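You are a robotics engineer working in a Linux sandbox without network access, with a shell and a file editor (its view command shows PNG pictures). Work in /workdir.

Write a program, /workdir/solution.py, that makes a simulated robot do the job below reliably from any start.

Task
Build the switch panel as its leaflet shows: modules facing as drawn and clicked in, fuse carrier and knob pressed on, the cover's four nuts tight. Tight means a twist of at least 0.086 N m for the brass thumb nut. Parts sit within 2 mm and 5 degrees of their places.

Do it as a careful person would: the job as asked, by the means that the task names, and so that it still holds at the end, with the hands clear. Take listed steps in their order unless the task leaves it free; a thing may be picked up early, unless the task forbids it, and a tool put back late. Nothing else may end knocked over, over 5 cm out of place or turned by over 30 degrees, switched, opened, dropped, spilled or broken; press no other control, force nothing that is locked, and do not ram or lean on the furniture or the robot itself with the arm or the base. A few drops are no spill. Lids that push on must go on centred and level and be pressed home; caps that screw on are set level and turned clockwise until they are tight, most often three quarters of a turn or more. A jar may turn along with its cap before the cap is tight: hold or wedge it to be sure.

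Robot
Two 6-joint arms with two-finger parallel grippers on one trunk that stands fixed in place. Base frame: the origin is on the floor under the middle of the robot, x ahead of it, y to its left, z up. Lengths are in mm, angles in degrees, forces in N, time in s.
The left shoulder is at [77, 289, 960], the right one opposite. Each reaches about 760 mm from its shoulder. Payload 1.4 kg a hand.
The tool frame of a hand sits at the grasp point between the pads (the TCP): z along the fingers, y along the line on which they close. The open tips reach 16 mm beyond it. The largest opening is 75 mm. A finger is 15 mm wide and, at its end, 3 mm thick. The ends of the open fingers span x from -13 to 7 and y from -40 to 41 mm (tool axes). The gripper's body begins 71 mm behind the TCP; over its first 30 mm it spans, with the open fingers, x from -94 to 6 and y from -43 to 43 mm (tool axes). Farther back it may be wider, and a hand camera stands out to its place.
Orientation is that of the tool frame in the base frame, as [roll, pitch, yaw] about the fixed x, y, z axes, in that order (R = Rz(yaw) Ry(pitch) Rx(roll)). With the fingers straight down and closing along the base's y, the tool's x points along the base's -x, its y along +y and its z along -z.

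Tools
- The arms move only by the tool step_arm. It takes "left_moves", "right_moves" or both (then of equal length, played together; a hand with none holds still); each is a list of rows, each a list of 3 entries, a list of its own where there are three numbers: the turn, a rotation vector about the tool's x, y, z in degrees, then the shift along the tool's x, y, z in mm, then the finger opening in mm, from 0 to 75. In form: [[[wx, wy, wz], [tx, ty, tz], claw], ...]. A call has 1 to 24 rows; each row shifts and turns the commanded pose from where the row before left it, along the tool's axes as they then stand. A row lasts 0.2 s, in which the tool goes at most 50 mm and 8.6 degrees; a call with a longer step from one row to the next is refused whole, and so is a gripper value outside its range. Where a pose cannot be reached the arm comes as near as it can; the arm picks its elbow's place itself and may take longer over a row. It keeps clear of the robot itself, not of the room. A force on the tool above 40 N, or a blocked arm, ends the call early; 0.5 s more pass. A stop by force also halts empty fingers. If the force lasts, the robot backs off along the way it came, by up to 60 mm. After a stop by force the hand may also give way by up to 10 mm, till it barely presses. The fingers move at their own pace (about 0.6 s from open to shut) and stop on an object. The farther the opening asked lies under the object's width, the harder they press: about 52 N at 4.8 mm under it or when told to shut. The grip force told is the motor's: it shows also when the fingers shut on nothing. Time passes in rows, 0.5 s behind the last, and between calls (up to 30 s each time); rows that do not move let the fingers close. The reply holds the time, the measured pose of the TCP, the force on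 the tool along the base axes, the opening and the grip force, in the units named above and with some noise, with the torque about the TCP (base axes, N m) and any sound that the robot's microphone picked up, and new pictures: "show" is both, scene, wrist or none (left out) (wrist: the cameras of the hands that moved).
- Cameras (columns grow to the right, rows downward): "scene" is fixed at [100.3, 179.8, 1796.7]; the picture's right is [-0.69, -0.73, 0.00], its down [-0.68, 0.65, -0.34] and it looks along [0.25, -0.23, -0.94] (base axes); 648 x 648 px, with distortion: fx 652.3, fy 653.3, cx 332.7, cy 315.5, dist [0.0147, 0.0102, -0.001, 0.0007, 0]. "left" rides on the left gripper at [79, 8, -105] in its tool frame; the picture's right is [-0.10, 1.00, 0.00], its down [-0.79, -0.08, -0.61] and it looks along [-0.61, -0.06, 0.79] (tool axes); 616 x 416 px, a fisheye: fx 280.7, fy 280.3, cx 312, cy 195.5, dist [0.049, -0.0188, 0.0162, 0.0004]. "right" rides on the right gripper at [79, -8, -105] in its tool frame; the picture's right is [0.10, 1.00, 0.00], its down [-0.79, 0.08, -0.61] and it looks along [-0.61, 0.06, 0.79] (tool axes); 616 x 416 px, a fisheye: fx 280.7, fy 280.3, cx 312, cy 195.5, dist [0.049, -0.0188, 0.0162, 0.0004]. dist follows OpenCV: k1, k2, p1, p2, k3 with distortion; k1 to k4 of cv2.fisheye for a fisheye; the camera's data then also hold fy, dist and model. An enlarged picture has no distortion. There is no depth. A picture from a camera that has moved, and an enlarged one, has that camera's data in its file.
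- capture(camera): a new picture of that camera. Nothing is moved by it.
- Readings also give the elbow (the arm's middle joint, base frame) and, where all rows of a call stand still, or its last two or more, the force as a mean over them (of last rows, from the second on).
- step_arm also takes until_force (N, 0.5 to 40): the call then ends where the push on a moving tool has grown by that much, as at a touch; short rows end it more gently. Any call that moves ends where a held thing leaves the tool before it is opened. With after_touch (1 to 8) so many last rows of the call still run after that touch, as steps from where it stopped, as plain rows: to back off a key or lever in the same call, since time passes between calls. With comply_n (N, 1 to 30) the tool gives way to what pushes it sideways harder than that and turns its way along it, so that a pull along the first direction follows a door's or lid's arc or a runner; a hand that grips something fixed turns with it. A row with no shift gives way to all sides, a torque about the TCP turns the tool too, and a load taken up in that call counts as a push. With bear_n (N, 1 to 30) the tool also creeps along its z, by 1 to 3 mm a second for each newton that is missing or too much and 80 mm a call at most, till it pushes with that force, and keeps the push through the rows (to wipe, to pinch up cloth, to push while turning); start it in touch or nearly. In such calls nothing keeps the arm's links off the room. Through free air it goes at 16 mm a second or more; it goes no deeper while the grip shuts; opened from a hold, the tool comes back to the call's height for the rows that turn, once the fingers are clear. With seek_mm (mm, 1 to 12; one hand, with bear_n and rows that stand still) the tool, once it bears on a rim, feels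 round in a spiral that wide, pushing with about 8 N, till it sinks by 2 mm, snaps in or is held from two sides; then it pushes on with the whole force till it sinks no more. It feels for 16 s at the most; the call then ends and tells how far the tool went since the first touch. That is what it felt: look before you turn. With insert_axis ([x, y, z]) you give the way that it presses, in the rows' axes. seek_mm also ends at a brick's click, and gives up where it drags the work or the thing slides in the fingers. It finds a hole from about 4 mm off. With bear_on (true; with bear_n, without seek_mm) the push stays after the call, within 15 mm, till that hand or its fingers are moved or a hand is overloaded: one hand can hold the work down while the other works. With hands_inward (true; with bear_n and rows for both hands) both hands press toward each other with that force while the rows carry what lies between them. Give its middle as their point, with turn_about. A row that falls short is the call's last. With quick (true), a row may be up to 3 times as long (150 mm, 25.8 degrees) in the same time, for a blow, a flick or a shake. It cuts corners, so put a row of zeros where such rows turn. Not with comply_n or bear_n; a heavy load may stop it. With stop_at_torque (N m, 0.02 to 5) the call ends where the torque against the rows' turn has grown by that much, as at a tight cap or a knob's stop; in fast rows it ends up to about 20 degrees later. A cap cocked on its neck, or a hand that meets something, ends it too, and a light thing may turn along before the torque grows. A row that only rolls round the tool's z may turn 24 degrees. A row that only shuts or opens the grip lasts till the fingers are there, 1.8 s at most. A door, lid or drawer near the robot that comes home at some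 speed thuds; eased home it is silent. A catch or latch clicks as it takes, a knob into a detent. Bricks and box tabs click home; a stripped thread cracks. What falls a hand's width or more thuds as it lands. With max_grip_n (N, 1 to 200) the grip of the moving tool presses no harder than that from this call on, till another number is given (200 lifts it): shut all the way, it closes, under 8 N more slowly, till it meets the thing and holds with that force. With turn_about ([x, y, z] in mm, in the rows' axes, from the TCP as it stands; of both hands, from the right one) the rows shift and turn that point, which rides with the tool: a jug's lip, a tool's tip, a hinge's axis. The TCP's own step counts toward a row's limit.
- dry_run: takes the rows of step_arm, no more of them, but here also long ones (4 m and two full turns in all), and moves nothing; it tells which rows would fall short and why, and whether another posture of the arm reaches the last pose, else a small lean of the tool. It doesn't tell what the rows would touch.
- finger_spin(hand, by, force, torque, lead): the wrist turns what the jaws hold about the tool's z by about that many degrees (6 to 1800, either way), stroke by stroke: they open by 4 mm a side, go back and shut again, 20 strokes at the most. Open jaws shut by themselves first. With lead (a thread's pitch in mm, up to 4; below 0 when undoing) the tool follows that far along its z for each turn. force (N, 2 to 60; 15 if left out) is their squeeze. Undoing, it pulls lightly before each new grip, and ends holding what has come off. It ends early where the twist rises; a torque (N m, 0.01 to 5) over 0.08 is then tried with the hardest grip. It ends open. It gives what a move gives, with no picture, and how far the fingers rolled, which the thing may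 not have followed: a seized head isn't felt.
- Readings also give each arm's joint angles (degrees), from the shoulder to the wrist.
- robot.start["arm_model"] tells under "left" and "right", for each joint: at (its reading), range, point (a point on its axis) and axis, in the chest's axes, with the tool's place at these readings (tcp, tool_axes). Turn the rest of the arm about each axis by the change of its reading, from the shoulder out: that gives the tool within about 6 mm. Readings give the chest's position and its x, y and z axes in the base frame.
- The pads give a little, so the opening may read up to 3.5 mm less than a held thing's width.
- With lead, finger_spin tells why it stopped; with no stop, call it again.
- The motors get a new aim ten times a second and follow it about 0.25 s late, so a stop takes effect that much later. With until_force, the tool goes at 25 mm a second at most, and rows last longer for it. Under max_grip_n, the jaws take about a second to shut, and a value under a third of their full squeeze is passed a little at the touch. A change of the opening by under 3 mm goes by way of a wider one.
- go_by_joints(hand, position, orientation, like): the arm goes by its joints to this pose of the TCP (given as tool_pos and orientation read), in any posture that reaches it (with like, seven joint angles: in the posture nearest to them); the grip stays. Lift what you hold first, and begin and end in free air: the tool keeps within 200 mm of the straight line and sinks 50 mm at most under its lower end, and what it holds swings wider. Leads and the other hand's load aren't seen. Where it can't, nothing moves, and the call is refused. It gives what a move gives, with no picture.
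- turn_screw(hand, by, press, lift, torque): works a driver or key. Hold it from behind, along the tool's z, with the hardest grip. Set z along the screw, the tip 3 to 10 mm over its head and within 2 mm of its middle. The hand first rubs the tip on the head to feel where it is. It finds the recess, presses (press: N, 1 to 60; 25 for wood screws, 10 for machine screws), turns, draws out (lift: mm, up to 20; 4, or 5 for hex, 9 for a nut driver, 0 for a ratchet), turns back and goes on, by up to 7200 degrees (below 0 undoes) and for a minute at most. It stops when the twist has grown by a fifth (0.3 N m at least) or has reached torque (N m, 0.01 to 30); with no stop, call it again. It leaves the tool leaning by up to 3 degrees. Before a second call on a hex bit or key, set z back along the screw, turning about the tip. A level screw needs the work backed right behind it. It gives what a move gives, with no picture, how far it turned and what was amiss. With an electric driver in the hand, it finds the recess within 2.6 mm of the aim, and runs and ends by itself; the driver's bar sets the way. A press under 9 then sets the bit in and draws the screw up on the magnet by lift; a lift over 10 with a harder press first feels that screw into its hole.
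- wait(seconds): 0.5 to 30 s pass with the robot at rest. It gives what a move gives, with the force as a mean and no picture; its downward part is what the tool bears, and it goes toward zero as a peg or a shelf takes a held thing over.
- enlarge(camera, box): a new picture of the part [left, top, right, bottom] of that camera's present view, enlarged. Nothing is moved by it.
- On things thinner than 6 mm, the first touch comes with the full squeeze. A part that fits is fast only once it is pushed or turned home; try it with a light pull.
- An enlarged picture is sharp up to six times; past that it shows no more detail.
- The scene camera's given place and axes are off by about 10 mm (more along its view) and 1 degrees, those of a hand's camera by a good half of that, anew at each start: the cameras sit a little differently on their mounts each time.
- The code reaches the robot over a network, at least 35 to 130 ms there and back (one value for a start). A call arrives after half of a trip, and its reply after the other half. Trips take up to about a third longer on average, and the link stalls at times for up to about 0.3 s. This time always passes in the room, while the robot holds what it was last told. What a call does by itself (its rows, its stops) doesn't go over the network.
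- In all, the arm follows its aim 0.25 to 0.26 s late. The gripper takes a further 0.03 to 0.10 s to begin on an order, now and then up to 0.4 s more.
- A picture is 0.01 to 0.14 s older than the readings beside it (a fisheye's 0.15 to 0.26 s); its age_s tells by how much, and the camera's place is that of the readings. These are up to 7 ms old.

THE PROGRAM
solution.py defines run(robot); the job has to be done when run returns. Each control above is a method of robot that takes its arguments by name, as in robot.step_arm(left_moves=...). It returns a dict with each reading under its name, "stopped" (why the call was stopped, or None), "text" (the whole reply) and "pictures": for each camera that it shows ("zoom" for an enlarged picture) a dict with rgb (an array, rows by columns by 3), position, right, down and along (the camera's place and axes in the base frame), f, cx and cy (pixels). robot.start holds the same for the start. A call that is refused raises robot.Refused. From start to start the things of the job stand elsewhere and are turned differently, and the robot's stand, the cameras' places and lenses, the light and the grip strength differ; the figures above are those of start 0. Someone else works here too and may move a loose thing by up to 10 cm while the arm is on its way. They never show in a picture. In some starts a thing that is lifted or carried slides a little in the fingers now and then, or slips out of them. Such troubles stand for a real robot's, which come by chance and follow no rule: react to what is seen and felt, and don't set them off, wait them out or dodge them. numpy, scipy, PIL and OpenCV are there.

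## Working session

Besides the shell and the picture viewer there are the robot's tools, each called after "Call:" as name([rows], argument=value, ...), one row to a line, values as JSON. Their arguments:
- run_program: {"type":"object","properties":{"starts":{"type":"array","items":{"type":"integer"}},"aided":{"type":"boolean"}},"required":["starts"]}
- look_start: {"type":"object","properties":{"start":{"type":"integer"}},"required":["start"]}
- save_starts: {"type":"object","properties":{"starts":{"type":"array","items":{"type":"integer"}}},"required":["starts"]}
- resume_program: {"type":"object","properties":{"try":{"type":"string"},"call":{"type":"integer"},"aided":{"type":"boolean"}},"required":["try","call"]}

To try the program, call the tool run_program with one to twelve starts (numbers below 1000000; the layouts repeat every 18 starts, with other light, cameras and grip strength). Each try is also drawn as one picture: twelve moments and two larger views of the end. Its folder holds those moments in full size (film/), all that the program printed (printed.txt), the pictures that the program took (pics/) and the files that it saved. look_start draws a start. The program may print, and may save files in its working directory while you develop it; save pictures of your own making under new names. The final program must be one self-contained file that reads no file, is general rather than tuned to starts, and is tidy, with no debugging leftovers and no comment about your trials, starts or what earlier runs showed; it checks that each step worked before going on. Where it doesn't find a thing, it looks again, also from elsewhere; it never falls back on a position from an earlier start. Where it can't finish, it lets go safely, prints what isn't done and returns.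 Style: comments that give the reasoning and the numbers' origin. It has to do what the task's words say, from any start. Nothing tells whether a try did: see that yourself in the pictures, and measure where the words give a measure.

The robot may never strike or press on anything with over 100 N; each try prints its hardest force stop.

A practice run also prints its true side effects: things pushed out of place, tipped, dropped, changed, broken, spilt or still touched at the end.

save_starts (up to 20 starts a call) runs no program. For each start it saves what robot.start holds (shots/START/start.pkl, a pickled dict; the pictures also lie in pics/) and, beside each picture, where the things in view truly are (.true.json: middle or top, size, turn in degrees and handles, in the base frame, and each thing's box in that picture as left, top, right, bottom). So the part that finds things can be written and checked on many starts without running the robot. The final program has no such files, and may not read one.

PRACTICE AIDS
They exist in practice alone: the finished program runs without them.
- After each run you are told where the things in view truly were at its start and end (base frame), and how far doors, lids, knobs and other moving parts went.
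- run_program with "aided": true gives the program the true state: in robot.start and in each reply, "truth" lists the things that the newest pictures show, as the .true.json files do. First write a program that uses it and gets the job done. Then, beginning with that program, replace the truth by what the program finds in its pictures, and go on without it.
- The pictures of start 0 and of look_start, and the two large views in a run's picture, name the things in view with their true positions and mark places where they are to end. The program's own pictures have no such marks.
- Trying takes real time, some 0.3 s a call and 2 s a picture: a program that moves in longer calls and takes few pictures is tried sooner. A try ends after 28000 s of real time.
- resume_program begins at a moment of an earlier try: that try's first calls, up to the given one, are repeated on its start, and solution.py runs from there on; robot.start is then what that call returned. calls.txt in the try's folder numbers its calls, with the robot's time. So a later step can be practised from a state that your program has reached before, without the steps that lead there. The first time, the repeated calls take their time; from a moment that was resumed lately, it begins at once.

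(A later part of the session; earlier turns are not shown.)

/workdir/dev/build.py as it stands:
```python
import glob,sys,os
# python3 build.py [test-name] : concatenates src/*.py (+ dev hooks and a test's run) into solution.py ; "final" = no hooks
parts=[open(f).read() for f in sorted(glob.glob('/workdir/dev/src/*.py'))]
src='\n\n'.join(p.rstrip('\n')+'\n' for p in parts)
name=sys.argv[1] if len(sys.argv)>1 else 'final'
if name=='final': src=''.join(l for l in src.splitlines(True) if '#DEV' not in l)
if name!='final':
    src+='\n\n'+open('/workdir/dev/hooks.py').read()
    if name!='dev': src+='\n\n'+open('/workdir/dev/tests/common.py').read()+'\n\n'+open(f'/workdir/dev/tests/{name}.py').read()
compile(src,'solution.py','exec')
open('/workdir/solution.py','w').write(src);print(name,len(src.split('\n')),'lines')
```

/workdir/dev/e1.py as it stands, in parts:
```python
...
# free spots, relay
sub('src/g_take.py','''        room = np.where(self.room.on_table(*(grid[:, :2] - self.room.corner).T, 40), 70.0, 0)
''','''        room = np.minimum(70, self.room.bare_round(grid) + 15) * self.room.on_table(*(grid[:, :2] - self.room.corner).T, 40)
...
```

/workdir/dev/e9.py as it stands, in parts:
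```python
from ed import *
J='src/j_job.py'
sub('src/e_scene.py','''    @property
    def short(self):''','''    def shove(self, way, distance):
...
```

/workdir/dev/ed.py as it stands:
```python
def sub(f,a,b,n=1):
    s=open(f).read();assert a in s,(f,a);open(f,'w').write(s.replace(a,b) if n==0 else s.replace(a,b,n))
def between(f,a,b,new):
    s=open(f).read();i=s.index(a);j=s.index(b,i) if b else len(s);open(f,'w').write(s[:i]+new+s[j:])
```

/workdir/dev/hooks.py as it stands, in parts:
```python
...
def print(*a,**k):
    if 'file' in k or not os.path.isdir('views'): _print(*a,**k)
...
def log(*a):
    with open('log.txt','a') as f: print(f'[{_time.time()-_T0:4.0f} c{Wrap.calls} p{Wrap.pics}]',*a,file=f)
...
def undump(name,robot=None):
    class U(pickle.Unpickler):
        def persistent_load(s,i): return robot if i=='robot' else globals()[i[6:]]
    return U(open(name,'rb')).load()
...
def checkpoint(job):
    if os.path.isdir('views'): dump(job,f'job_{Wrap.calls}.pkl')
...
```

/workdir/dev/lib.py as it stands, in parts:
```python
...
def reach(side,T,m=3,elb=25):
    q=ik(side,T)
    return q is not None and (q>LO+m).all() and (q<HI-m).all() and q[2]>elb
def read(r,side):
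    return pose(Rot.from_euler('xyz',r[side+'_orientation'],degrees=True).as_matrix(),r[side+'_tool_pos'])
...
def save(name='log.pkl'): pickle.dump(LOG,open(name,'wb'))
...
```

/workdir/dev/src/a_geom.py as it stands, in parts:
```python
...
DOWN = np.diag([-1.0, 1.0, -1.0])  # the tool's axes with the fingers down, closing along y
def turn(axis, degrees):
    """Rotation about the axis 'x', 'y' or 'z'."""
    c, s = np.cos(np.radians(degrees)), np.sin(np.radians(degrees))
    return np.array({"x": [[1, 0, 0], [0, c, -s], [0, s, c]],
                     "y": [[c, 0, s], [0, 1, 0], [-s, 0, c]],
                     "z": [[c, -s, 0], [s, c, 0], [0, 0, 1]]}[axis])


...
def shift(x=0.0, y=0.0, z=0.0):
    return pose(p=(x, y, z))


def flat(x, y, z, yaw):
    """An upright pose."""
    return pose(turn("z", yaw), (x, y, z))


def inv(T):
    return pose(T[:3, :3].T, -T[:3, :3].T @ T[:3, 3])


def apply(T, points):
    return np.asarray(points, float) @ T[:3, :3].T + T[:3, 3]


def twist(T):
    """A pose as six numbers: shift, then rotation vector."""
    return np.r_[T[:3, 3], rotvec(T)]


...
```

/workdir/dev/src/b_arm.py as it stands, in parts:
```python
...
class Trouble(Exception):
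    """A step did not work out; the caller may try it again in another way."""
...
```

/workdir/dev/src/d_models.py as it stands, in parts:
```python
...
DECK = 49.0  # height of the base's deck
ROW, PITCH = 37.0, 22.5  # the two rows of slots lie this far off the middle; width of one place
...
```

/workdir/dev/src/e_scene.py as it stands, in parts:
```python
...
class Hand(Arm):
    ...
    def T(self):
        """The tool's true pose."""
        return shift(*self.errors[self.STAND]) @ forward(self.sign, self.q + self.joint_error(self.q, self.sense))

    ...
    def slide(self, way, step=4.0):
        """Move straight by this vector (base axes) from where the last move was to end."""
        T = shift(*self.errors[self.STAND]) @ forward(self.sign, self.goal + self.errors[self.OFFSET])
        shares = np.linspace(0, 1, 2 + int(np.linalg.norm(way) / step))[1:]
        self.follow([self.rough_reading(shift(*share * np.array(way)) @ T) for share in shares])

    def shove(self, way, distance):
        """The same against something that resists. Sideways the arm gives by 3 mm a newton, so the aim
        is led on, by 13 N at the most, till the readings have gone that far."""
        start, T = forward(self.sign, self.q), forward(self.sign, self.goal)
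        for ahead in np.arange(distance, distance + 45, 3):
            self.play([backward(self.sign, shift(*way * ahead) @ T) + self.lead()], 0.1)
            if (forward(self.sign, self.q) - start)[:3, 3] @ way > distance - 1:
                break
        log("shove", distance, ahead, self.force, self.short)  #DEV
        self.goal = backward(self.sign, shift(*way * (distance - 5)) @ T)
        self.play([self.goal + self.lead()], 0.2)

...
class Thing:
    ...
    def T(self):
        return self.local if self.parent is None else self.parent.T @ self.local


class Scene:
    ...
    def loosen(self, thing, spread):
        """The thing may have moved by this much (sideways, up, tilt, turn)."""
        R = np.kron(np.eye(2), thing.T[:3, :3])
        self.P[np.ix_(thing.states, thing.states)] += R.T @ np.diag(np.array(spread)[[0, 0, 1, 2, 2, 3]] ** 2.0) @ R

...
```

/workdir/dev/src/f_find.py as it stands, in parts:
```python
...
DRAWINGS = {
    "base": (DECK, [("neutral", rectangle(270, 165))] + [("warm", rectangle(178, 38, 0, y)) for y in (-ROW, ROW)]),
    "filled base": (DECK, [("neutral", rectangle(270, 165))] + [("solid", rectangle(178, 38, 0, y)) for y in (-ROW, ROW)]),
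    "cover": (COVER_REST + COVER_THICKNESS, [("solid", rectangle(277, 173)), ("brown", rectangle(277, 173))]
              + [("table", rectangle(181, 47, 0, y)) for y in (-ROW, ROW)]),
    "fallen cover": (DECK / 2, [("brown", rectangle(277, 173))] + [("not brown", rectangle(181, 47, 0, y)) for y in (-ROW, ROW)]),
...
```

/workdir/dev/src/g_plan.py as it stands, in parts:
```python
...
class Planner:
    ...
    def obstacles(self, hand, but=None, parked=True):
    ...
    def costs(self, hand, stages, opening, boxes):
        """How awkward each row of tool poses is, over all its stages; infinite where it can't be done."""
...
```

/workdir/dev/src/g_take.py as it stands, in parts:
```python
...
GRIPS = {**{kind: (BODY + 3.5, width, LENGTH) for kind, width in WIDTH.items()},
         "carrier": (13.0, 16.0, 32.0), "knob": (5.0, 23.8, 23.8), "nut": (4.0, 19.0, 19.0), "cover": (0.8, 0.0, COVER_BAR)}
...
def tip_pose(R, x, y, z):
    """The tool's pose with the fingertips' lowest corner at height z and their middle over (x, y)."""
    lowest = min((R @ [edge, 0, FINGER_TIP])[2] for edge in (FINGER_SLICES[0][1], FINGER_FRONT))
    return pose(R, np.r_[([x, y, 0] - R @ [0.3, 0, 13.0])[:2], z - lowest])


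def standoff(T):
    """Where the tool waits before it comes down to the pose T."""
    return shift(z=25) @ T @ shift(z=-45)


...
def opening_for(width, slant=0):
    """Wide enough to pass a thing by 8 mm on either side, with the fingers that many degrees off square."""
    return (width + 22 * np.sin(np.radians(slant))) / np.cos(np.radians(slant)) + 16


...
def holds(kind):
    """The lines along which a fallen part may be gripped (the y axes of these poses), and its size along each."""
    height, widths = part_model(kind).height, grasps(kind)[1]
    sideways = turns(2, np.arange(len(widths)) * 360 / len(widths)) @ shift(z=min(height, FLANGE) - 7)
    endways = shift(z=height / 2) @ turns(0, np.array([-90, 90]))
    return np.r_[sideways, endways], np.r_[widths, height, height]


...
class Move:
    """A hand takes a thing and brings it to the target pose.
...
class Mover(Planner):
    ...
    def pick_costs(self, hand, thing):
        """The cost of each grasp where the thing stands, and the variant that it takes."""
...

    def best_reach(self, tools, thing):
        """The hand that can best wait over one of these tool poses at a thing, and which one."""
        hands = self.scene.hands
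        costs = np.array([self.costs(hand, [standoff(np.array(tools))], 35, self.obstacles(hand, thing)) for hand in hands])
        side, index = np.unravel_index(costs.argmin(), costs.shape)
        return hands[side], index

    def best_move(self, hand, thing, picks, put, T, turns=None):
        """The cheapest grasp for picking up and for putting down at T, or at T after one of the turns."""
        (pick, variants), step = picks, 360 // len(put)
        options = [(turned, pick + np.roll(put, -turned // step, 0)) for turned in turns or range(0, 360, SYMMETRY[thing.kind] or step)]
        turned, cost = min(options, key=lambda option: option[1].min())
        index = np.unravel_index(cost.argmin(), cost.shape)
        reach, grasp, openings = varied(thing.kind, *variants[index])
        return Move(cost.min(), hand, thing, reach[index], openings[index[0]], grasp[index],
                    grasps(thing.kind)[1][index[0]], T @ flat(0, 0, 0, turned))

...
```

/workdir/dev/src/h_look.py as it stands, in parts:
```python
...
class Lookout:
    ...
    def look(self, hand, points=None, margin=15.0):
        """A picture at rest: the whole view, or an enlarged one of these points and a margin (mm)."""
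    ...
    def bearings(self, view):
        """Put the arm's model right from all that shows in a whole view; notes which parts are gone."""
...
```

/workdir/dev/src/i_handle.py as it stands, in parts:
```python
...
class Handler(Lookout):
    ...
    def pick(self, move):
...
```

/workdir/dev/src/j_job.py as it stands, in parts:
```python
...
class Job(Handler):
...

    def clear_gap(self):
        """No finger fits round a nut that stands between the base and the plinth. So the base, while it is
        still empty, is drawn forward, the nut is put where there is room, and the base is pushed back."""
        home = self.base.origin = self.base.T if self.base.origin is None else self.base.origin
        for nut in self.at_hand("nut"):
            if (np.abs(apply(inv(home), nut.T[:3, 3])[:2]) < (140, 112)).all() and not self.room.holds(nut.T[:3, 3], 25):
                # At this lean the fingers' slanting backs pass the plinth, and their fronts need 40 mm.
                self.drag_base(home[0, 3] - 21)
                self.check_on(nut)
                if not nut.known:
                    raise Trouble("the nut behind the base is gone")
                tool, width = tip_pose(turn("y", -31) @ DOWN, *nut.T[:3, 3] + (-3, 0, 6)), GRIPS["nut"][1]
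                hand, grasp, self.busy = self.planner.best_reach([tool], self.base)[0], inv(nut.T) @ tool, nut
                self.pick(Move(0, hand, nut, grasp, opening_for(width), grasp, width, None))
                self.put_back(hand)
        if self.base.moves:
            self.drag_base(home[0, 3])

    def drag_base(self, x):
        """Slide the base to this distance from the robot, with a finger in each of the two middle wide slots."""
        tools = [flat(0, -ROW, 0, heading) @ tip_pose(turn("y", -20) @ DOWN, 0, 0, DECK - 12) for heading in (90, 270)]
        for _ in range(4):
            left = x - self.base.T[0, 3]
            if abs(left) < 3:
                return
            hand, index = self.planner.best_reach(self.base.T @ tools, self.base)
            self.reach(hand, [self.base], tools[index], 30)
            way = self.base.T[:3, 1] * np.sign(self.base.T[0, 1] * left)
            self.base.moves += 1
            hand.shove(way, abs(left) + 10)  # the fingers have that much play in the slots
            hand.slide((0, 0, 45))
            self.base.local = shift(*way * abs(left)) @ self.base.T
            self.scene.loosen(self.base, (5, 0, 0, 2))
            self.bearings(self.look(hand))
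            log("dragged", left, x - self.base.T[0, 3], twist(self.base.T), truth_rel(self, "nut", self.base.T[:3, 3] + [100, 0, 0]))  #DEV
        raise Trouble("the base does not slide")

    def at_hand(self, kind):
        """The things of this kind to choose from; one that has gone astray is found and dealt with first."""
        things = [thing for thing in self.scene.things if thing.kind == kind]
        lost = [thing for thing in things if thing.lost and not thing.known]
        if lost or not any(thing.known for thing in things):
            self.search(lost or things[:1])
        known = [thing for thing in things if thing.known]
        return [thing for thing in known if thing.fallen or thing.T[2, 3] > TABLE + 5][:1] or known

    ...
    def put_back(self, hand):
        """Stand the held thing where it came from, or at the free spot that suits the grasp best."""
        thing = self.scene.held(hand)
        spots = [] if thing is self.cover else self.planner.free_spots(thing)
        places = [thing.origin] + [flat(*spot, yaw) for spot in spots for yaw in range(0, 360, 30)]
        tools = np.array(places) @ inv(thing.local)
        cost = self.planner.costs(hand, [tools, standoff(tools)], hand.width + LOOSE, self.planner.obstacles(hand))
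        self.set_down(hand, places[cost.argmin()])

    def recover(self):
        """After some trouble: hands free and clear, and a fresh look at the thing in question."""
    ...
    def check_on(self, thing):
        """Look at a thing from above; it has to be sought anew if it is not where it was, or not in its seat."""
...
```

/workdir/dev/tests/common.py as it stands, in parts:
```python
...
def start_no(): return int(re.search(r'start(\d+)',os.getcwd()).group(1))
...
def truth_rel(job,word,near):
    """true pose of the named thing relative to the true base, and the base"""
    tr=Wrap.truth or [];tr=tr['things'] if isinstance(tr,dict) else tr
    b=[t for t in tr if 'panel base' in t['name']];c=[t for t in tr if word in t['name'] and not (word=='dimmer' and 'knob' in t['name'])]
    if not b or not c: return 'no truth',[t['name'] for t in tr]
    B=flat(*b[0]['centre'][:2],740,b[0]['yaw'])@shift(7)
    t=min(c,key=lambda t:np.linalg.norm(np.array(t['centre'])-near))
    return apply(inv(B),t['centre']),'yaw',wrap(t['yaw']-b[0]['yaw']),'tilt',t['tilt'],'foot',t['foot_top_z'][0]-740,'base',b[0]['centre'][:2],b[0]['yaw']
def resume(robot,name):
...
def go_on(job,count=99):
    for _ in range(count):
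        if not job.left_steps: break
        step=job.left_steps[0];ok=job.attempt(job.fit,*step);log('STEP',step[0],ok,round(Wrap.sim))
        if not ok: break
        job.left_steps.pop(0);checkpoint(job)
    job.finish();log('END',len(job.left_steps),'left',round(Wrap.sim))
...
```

```bash
cd /workdir/dev; cut -c1-220 ../runs/040_start102/log.txt | head -60
```

```text
[   7 c6 p0] capture ['stopped', 'text', 'taken', 'truth', 'pictures']
[  10 c10 p2] align [ 0.39 -1.96  1.43] [-0.31 -0.17 -0.2 ] short [-1.65  0.44  1.32]
[  20 c25 p2] shove 31.0 70.0 [7.5 1.8 0.4] [-32.84   2.13  -0.9 ]
[  25 c29 p3] dragged -21.0 -2.403014743486665 [442.07  28.06 739.24  -0.03  -0.01 -92.96] (array([-154.03,  -98.83,    7.  ]), 'yaw', -148.0, 'tilt', 0, 'foot', 0.0, 'base', [451.0, 36.0], -93.0)
[  31 c36 p4] enlarge ['stopped', 'text', '5.01 times; it has an f, cx and cy of its own', 'truth', 'pictures']
[  40 c47 p7] align [ 0.59 -3.41 -2.92] [-0.14  0.44 -0.25] short [-0.56 -1.08 -2.67]
[  42 c50 p8] align [-1.49  0.28 -0.76] [-0.04 -0.08 -0.1 ] short [-0.94  0.49 -1.16]
[  44 c53 p8] shut 17.4 54.4 [-0.56  0.99  3.54]
[  47 c56 p9] held [ 1.01 -1.12  0.25 -0.04  0.32  0.08]
[  56 c61 p10] TROUBLE the place for the nut is not free ['clear_gap', 'put_back', 'set_down']
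[  86 c92 p17] align [ 0.8  -2.03 -0.3 ] [-0.09 -0.11 -0.34] short [-0.93  0.18 -0.33]
[  95 c108 p17] shove 30.02894078699518 72.02894078699518 [-12.1  -3.6   5.2] [22.87  0.4  -2.67]
[  99 c112 p18] dragged 20.02894078699518 7.751169518341726 [452.92  27.54 739.02  -0.09   0.02 -92.24] (array([-153.4 , -110.81,    7.  ]), 'yaw', -148.0, 'tilt', 0, 'foot', 0.0, 'base', [463.0, 36.0], -93.0)
[ 103 c119 p20] align [ 1.13 -1.24 -1.02] [ 0.06 -0.08 -0.49] short [ 0.11  0.15 -1.67]
[ 112 c135 p20] shove 17.751169518341726 59.751169518341726 [-12.4  -3.4   5.1] [13.18  0.82 -4.48]
[ 116 c139 p21] dragged 7.751169518341726 5.465440827867951 [455.2   28.04 738.96  -0.08   0.02 -92.21] (array([-155.24, -110.24,    7.  ]), 'yaw', -149.0, 'tilt', 0, 'foot', 0.0, 'base', [465.0, 36.0], -92.0)
[ 122 c146 p23] align [-0.7  -0.78  0.65] [-0.06 -0.06 -0.19] short [-1.72  0.09 -0.27]
[ 131 c162 p23] shove 15.465440827867951 57.46544082786795 [-12.2  -4.1   4.8] [11.25  0.9  -3.69]
[ 132 c163 p23] STOPPED step_arm stopped in row 6 (right hand): the force on the tool passed its limit at 40 N (the readings are from after the stop); the commanded pose is now the measured one
[ 132 c163 p23] TROUBLE the right arm was stopped: stopped in row 6 (right hand): the force on the tool passed its limit at 40 N (the readings are from after the stop); the commanded pose is now the measured one ['clear_
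[ 147 c180 p27] align [ 0.43 -0.25  1.67] [ 0.2   0.13 -0.01] short [-1.27  1.55  1.4 ]
[ 157 c196 p27] shove 15.583953247992497 57.5839532479925 [-13.   -3.6   7.5] [11.26 -1.29 -3.86]
[ 161 c200 p28] dragged 5.583953247992497 3.9743065015480283 [456.69  27.74 738.88  -0.08   0.02 -92.16] (array([-155.17, -112.24,    7.  ]), 'yaw', -149.0, 'tilt', 0, 'foot', 0.0, 'base', [467.0, 36.0], -92.0)
[ 166 c207 p30] align [ 0.15 -1.86  0.31] [-0.36 -0.44 -0.35] short [-1.14 -0.49 -0.72]
[ 176 c223 p30] shove 13.974306501548028 55.97430650154803 [-12.   -4.5   6.4] [10.57 -1.99 -3.85]
[ 180 c227 p31] dragged 3.9743065015480283 3.824960868555479 [456.84  27.38 738.88  -0.08   0.03 -92.08] (array([-155.17, -112.24,    7.  ]), 'yaw', -149.0, 'tilt', 0, 'foot', 0.0, 'base', [467.0, 36.0], -92.0)
[ 184 c234 p33] align [ 0.3  -1.16  1.47] [-0.11 -0.31 -0.21] short [-0.61 -0.1   0.27]
[ 193 c250 p33] shove 13.824960868555479 55.82496086855548 [-12.8  -3.8   5.2] [10.87 -1.33 -3.8 ]
[ 197 c254 p34] dragged 3.824960868555479 3.737149015368743 [456.93  27.76 738.85  -0.08   0.04 -92.13] (array([-155.17, -112.24,    7.  ]), 'yaw', -149.0, 'tilt', 0, 'foot', 0.0, 'base', [467.0, 36.0], -92.0)
[ 202 c261 p36] align [ 0.81 -1.82 -0.54] [ 0.    0.22 -0.12] short [-0.35 -0.93 -1.69]
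[ 212 c277 p36] shove 13.737149015368743 55.73714901536874 [-13.3  -4.2   5.5] [10.72 -1.3  -3.83]
[ 216 c281 p37] dragged 3.737149015368743 3.6728268121894416 [457.    27.75 738.83  -0.08   0.05 -92.11] (array([-155.17, -112.24,    7.  ]), 'yaw', -149.0, 'tilt', 0, 'foot', 0.0, 'base', [467.0, 36.0], -92.0)
[ 216 c281 p37] TROUBLE the base does not slide ['clear_gap', 'drag_base']
[ 229 c297 p41] align [ 0.7  -3.45 -1.51] [-0.14  0.34 -0.29] short [-1.52 -1.13 -1.59]
[ 231 c300 p42] align [-1.    0.31 -0.09] [-0.    0.18  0.19] short [-0.89  0.3  -0.12]
[ 240 c317 p42] shove 13.753769957644806 55.753769957644806 [-11.6  -3.9   4.6] [10.99  1.98 -2.38]
[ 244 c321 p43] dragged 3.7537699576448063 3.6165185725712945 [457.05  27.33 738.8   -0.09   0.04 -92.04] (array([-155.17, -112.24,    7.  ]), 'yaw', -149.0, 'tilt', 0, 'foot', 0.0, 'base', [467.0, 36.0], -92.0)
[ 251 c329 p45] align [ 0.97 -1.02  0.19] [-0.01 -0.17 -0.21] short [-0.05 -0.22 -0.99]
[ 259 c345 p45] shove 13.616518572571294 55.616518572571294 [-11.5  -4.8   4.7] [10.89  1.61 -3.48]
[ 263 c349 p46] dragged 3.6165185725712945 3.560236467284142 [457.11  27.57 738.78  -0.09   0.05 -92.12] (array([-155.17, -112.24,    7.  ]), 'yaw', -149.0, 'tilt', 0, 'foot', 0.0, 'base', [467.0, 36.0], -92.0)
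[ 269 c356 p48] align [0.77 0.72 2.42] [ 0.   -0.65 -0.15] short [-0.03  1.44  1.34]
[ 278 c372 p48] shove 13.560236467284142 55.56023646728414 [-12.3  -4.4   5.4] [11.48 -1.42 -3.34]
[ 282 c376 p49] dragged 3.560236467284142 3.558075582556114 [457.11  27.44 738.78  -0.09   0.05 -92.06] (array([-155.17, -112.24,    7.  ]), 'yaw', -149.0, 'tilt', 0, 'foot', 0.0, 'base', [467.0, 36.0], -92.0)
[ 287 c383 p51] align [-0.54 -1.22 -0.15] [ 0.03 -0.18 -0.16] short [-1.33 -0.49 -0.84]
[ 295 c399 p51] shove 13.558075582556114 55.558075582556114 [-12.4  -4.1   5.6] [11.51 -0.15 -3.44]
[ 300 c403 p52] dragged 3.558075582556114 3.2732043240383746 [457.4   27.61 738.76  -0.09   0.06 -92.14] (array([-155.17, -112.24,    7.  ]), 'yaw', -149.0, 'tilt', 0, 'foot', 0.0, 'base', [467.0, 36.0], -92.0)
[ 300 c403 p52] TROUBLE the base does not slide ['clear_gap', 'drag_base']
[ 314 c419 p56] align [ 0.15 -2.31 -0.55] [ 0.05  0.22 -0.19] short [-1.52 -0.43 -0.75]
[ 325 c435 p56] shove 13.359463252329363 55.35946325232936 [-12.3  -4.9   5.8] [10.21  0.3  -3.21]
[ 330 c439 p57] dragged 3.3594632523293626 3.2276898869783963 [457.44  27.52 738.73  -0.1    0.06 -92.06] (array([-155.17, -112.24,    7.  ]), 'yaw', -149.0, 'tilt', 0, 'foot', 0.0, 'base', [467.0, 36.0], -92.0)
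[ 336 c446 p59] align [ 0.93 -0.25  3.05] [ 0.01 -0.4  -0.27] short [-0.11  0.49  1.83]
[ 340 c449 p60] align [ 0.27  1.05 -0.29] [-0.04  0.04 -0.15] short [ 0.05  1.14 -0.26]
[ 348 c463 p60] shove 13.227689886978396 49.227689886978396 [-10.6  -3.3   3.8] [11.18 -1.42 -3.81]
[ 353 c467 p61] dragged 3.2276898869783963 3.0997767817249837 [457.57  27.5  738.72  -0.09   0.07 -92.08] (array([-155.17, -112.24,    7.  ]), 'yaw', -149.0, 'tilt', 0, 'foot', 0.0, 'base', [467.0, 36.0], -92.0)
[ 358 c474 p63] align [0.96 0.38 2.48] [ 0.08 -0.15  0.02] short [0.06 1.09 1.44]
[ 367 c490 p63] shove 13.099776781724984 55.099776781724984 [-12.1  -3.6   4.7] [ 9.91 -0.32 -5.42]
[ 372 c494 p64] dragged 3.0997767817249837 3.058850104238047 [457.61  27.53 738.71  -0.09   0.07 -92.05] (array([-155.17, -112.24,    7.  ]), 'yaw', -149.0, 'tilt', 0, 'foot', 0.0, 'base', [467.0, 36.0], -92.0)
[ 378 c501 p66] align [ 0.19 -0.88  1.36] [-0.05 -0.11 -0.09] short [-0.91 -0.28  0.34]
[ 390 c517 p66] shove 13.058850104238047 55.05885010423805 [-11.7  -4.    3.8] [10.35 -1.02 -4.36]
[ 394 c521 p67] dragged 3.058850104238047 3.025106318955352 [457.64  27.44 738.69  -0.09   0.08 -92.03] (array([-155.17, -112.24,    7.  ]), 'yaw', -149.0, 'tilt', 0, 'foot', 0.0, 'base', [467.0, 36.0], -92.0)
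```

```bash
cd /workdir/dev; python3 - <<'E'
exec(open('/workdir/dev/core.py').read())
job=undump('/workdir/runs/038_start102/job_207.pkl')
B=job.base.T.copy()
for dx,yaw in ((0,0),(-19,-3),(-22,0),(-22,3),(-8,0)):
    job.base.local=shift(dx)@B@flat(0,0,0,yaw)
    out=[]
    for t in job.scene.known:
        p=apply(inv(B),t.T[:3,3])
        if t.kind not in DRAWINGS and abs(p[0])<180 and -150<p[1]<0:
            out.append((t.kind,p[:2].round().tolist(),round(float(min(job.planner.pick_costs(h,t)[0].min() for h in job.scene.hands)),1)))
    print(dx,yaw,out)
im=Image.open('/workdir/runs/039_start102/film.png');print(im.size)
w,h=im.size;im.crop((0,int(h*0.58),w,h)).save('v/a.png')
E
```

```text
0 0 [('lamp', [169.0, -48.0], 0.2), ('dimmer', [121.0, -137.0], 0.0), ('socket', [39.0, -135.0], 0.0), ('nut', [-51.0, -121.0], 0.5), ('nut', [-158.0, -110.0], 0.5)]
-19 -3 [('lamp', [169.0, -48.0], 0.2), ('dimmer', [121.0, -137.0], 0.7), ('socket', [39.0, -135.0], 0.4), ('nut', [-51.0, -121.0], 0.5), ('nut', [-158.0, -110.0], 0.5)]
-22 0 [('lamp', [169.0, -48.0], 0.2), ('dimmer', [121.0, -137.0], 0.7), ('socket', [39.0, -135.0], 0.4), ('nut', [-51.0, -121.0], 0.7), ('nut', [-158.0, -110.0], 0.5)]
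-22 3 [('lamp', [169.0, -48.0], 0.2), ('dimmer', [121.0, -137.0], 0.1), ('socket', [39.0, -135.0], 0.1), ('nut', [-51.0, -121.0], 2.8), ('nut', [-158.0, -110.0], 0.5)]
-8 0 [('lamp', [169.0, -48.0], 0.2), ('dimmer', [121.0, -137.0], 0.0), ('socket', [39.0, -135.0], 0.0), ('nut', [-51.0, -121.0], 0.5), ('nut', [-158.0, -110.0], 0.5)]
(1280, 1000)
```

View /workdir/dev/v/a.png

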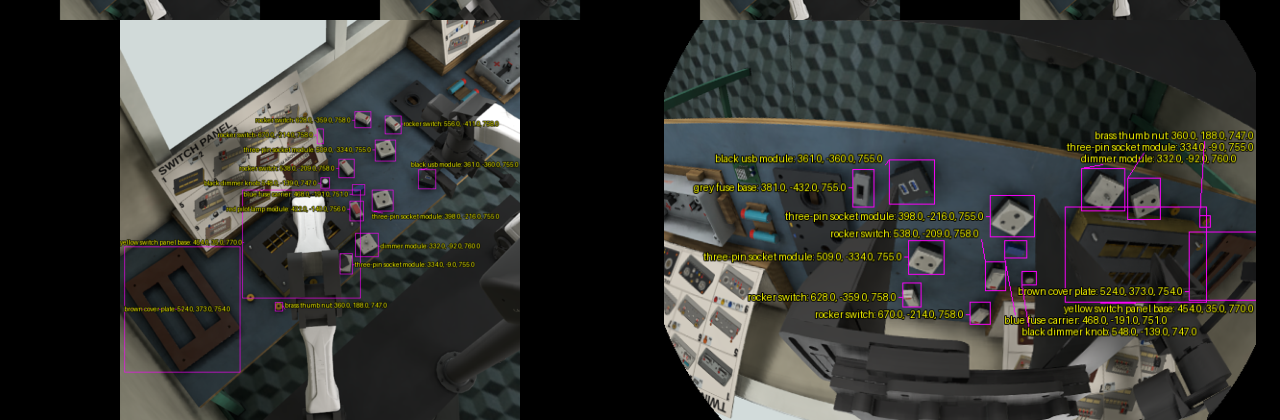

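```bash
cd /workdir/dev; cat > e10.py <<'E'
from ed import *
J='src/j_job.py'
between(J,'    def clear_gap(self):','    def at_hand(self, kind):','''    def clear_gap(self):
        """No finger fits round a nut that stands between the base and the plinth. So the base, while it is
        still empty, is drawn forward a little, and the nut is put where there is room."""
        home = self.base.origin = self.base.T if self.base.origin is None else self.base.origin
        for nut in self.at_hand("nut"):
            along, across, _ = np.abs(apply(inv(home), nut.T[:3, 3]))
            if along < 140 and across < 120 and nut.T[0, 3] > home[0, 3] and not self.room.holds(nut.T[:3, 3], 25):
                # At a lean of 31 degrees the fingers' slanting backs pass the plinth, and their fronts need 40 mm.
                self.draw_base(home[0, 3] + across - 125)
                self.check_on(nut)
                if not nut.known:
                    raise Trouble("the nut behind the base is gone")
                tool, width = tip_pose(turn("y", -31) @ DOWN, *nut.T[:3, 3] + (-3, 0, 5)), GRIPS["nut"][1]
                hand, grasp, self.busy = self.planner.handiest(tool), inv(nut.T) @ tool, nut
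                self.pick(Move(0, hand, nut, grasp, opening_for(width), grasp, width, None))
                nut.origin = None
                self.put_back(hand)

    def draw_base(self, x):
        """Draw the base up to this distance from the robot, with a finger in each of the two middle wide slots."""
        side = np.sign(self.base.T[0, 1])
        tool = flat(0, -ROW, 0, 90 * side) @ tip_pose(turn("y", -10) @ DOWN, 0, 0, DECK - 11)
        for _ in range(3):
            left, way = self.base.T[0, 3] - x, -side * self.base.T[:3, 1]
            if left < 4:
                return
            hand = self.planner.handiest(self.base.T @ tool)
            self.reach(hand, [self.base], tool, 30)
            hand.shove(way, left + 12)  # the fingers have that much play in the slots
            hand.slide((0, 0, 45))
            self.base.local = shift(*way * left) @ self.base.T
            self.scene.loosen(self.base, (5, 0, 0, 2))
            self.bearings(self.look(hand))
            log("dragged", left, self.base.T[0, 3] - x, twist(self.base.T), truth_rel(self, "nut", self.base.T[:3, 3] + [100, 0, 0])[-2:])  #DEV

''')
sub(J,'places = [thing.origin] + [flat','places = [thing.origin] * (thing.origin is not None) + [flat')
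between('src/g_take.py','    def best_reach(self','    def best_move(self','''    def handiest(self, T):
        """The hand that can best come down to the tool pose T."""
        return min(self.scene.hands, key=lambda hand: self.costs(hand, [[standoff(T)]], 35, self.obstacles(hand))[0])

''')
sub('src/e_scene.py','''is led on, by 13 N at the most, till''','''is led on, by 15 N at the most, till''')
sub('src/e_scene.py','distance + 45, 3)','distance + 48, 3)')
E
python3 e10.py
cat > tests/cock.py <<'E'
def run(robot):
    s=start_no();job=resume(robot,{67:'../037_start67/job_240.pkl',62:'../037_start62/job_675.pkl'}[s])
    try:
        job.recover();log([(t.kind,t.known,t.fallen,t.parent is job.base) for t in job.scene.things if t.fallen or not t.known or t.parent]);go_on(job,1)
    except Exception: log('CRASH',traceback.format_exc()[-900:]);checkpoint(job)
E
python3 build.py cock
```

```text
cock 2574 lines
```

Call:
resume_program(try="037_start67", call=240, aided=true)

```text
start 67: the program ran to its end; ended at 519 s after 96 calls; force stops 0; side effects: none; picture: runs/041_start67/film.png
truly, at the start (base frame, mm): yellow switch panel base middle [379.0, 17.0, 770.0], turned -89.0 degrees; brown cover plate middle [432.0, 364.0, 754.0], turned -2.0 degrees; grey fuse base middle [603.0, -264.0, 755.0], turned -173.0 degrees; red pilot lamp module middle [339.0, -420.0, 756.0], turned -118.0 degrees; rocker switch middle [570.0, -394.0, 758.0], turned -83.0 degrees; rocker switch middle [500.0, -324.0, 758.0], turned -86.0 degrees; rocker switch middle [485.0, -234.0, 758.0], turned -157.0 degrees; rocker switch middle [458.0, -367.0, 758.0], turned -101.0 degrees; dimmer module middle [333.0, -181.0, 760.0], turned -100.0 degrees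; black usb module middle [275.0, -282.0, 755.0], turned -87.0 degrees; three-pin socket module middle [251.0, -210.0, 755.0], turned -3.0 degrees; three-pin socket module middle [295.0, -347.0, 755.0], turned -10.0 degrees; three-pin socket module middle [249.0, -122.0, 755.0], turned -85.0 degrees; blue fuse carrier middle [396.0, -181.0, 751.0], turned -121.0 degrees; black dimmer knob middle [340.0, -253.0, 747.0], turned -159.0 degrees; brass thumb nut middle [247.0, 39.0, 747.0], turned -12.0 degrees
truly, at the end (base frame, mm): yellow switch panel base middle [379.0, 17.0, 770.0], turned -89.0 degrees; brown cover plate middle [432.0, 364.0, 754.0], turned -2.0 degrees; grey fuse base middle [415.0, 89.0, 783.0], turned -89.0 degrees; red pilot lamp module middle [415.0, 67.0, 784.0], turned -89.0 degrees; rocker switch middle [570.0, -394.0, 758.0], turned -83.0 degrees; rocker switch middle [500.0, -324.0, 758.0], turned -86.0 degrees; rocker switch middle [485.0, -234.0, 758.0], turned -157.0 degrees; rocker switch middle [458.0, -367.0, 758.0], turned -101.0 degrees; dimmer module middle [333.0, -181.0, 760.0], turned -100.0 degrees; black usb module middle [275.0, -282.0, 755.0], turned -87.0 degrees; three-pin socket module middle [251.0, -210.0, 755.0], turned -3.0 degrees; three-pin socket module middle [295.0, -347.0, 755.0], turned -10.0 degrees; three-pin socket module middle [249.0, -122.0, 755.0], turned -85.0 degrees; blue fuse carrier middle [396.0, -181.0, 751.0], turned -121.0 degrees; black dimmer knob middle [340.0, -253.0, 747.0], turned -159.0 degrees; brass thumb nut middle [247.0, 39.0, 747.0], turned -12.0 degrees
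```

```bash
cd /workdir/dev; ./sm 041_67 "TROUBLE|CRASH|END|STOPPED|shut|held|STEP|offset|HEARD|PLAN|stance|ADOPT|False|True" 200 | head -40
```

```text
191 c10 p2 stance [0.53 0.85 0.98 0.36 0.36 0.57]
193 c12 p3 offset [-0.1 -6.01 13.91 -29.56 0.42 0.9 ] short [-2.84 -3.2 -1.17] [-3.9 2.8 -0.9] T [-0.1 -2.1] yaw -180 tilt 28 foot 30.0
193 c12 p3 [('lamp', True, True, False)]
196 c12 p3 PLAN lamp left 10.7 lean 1 30 tilt 29>0 [418. 67.] [305. 205.]
206 c22 p5 shut 20.7 57.9 [0.06 -0.56 0.09]
211 c25 p6 held [-0.34 1.85 0.35 2.44 1.2 0.46]
233 c41 p10 ADOPT True lamp [304. 204. 741.] 1 ['red pilot lamp [305. 203. 757.] tilt 0 yaw -30.0 foot 0']
233 c41 p10 PLAN lamp left 0.3 lean 10 10 [304. 204.] 
243 c51 p12 shut 20.5 58.4 [-0.2 -0.18 -0.53]
246 c54 p13 held [-0.3 -0.46 0. -0.21 1.04 0.12]
272 c69 p17 offset [0.31 -0.15 13.5 -0.42 0.11 0.31] short [0.24 -0.24 4.77] [-1.1 0.9 3.7] T [-0.1 -0.1] yaw -180 tilt 1 foot 41.0
278 c75 p18 offset [-0.46 0.48 7.01 0.43 0.62 -0.55] short [-2.27 -1.39 -4.83] [0.9 0.1 -2.4] T [-0.1 -0.1] yaw -180 tilt 0 foot 34.0
288 c85 p20 offset [-0.22 0.07 -0.13 -0.21 0.19 -0.01] short [-1.78 0.06 -5.51] [0. 0.4 -2.4] T [-0.1 -0.1] yaw -180 tilt 0 foot 28.0
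297 c94 p22 offset [-0.16 0.65 0.47 0.4 0.32 -0.15] short [-1.28 -0.45 -5.48] [0.7 0.5 -1.9] T [-0.1 -0.1] yaw -180 tilt 0 foot 28.0
297 c94 p22 STEP lamp True 515
300 c96 p22 END 16 left 519
```

```bash
cd /workdir/dev; cp -r src src_042; python3 build.py full
```

```text
full 2575 lines
```

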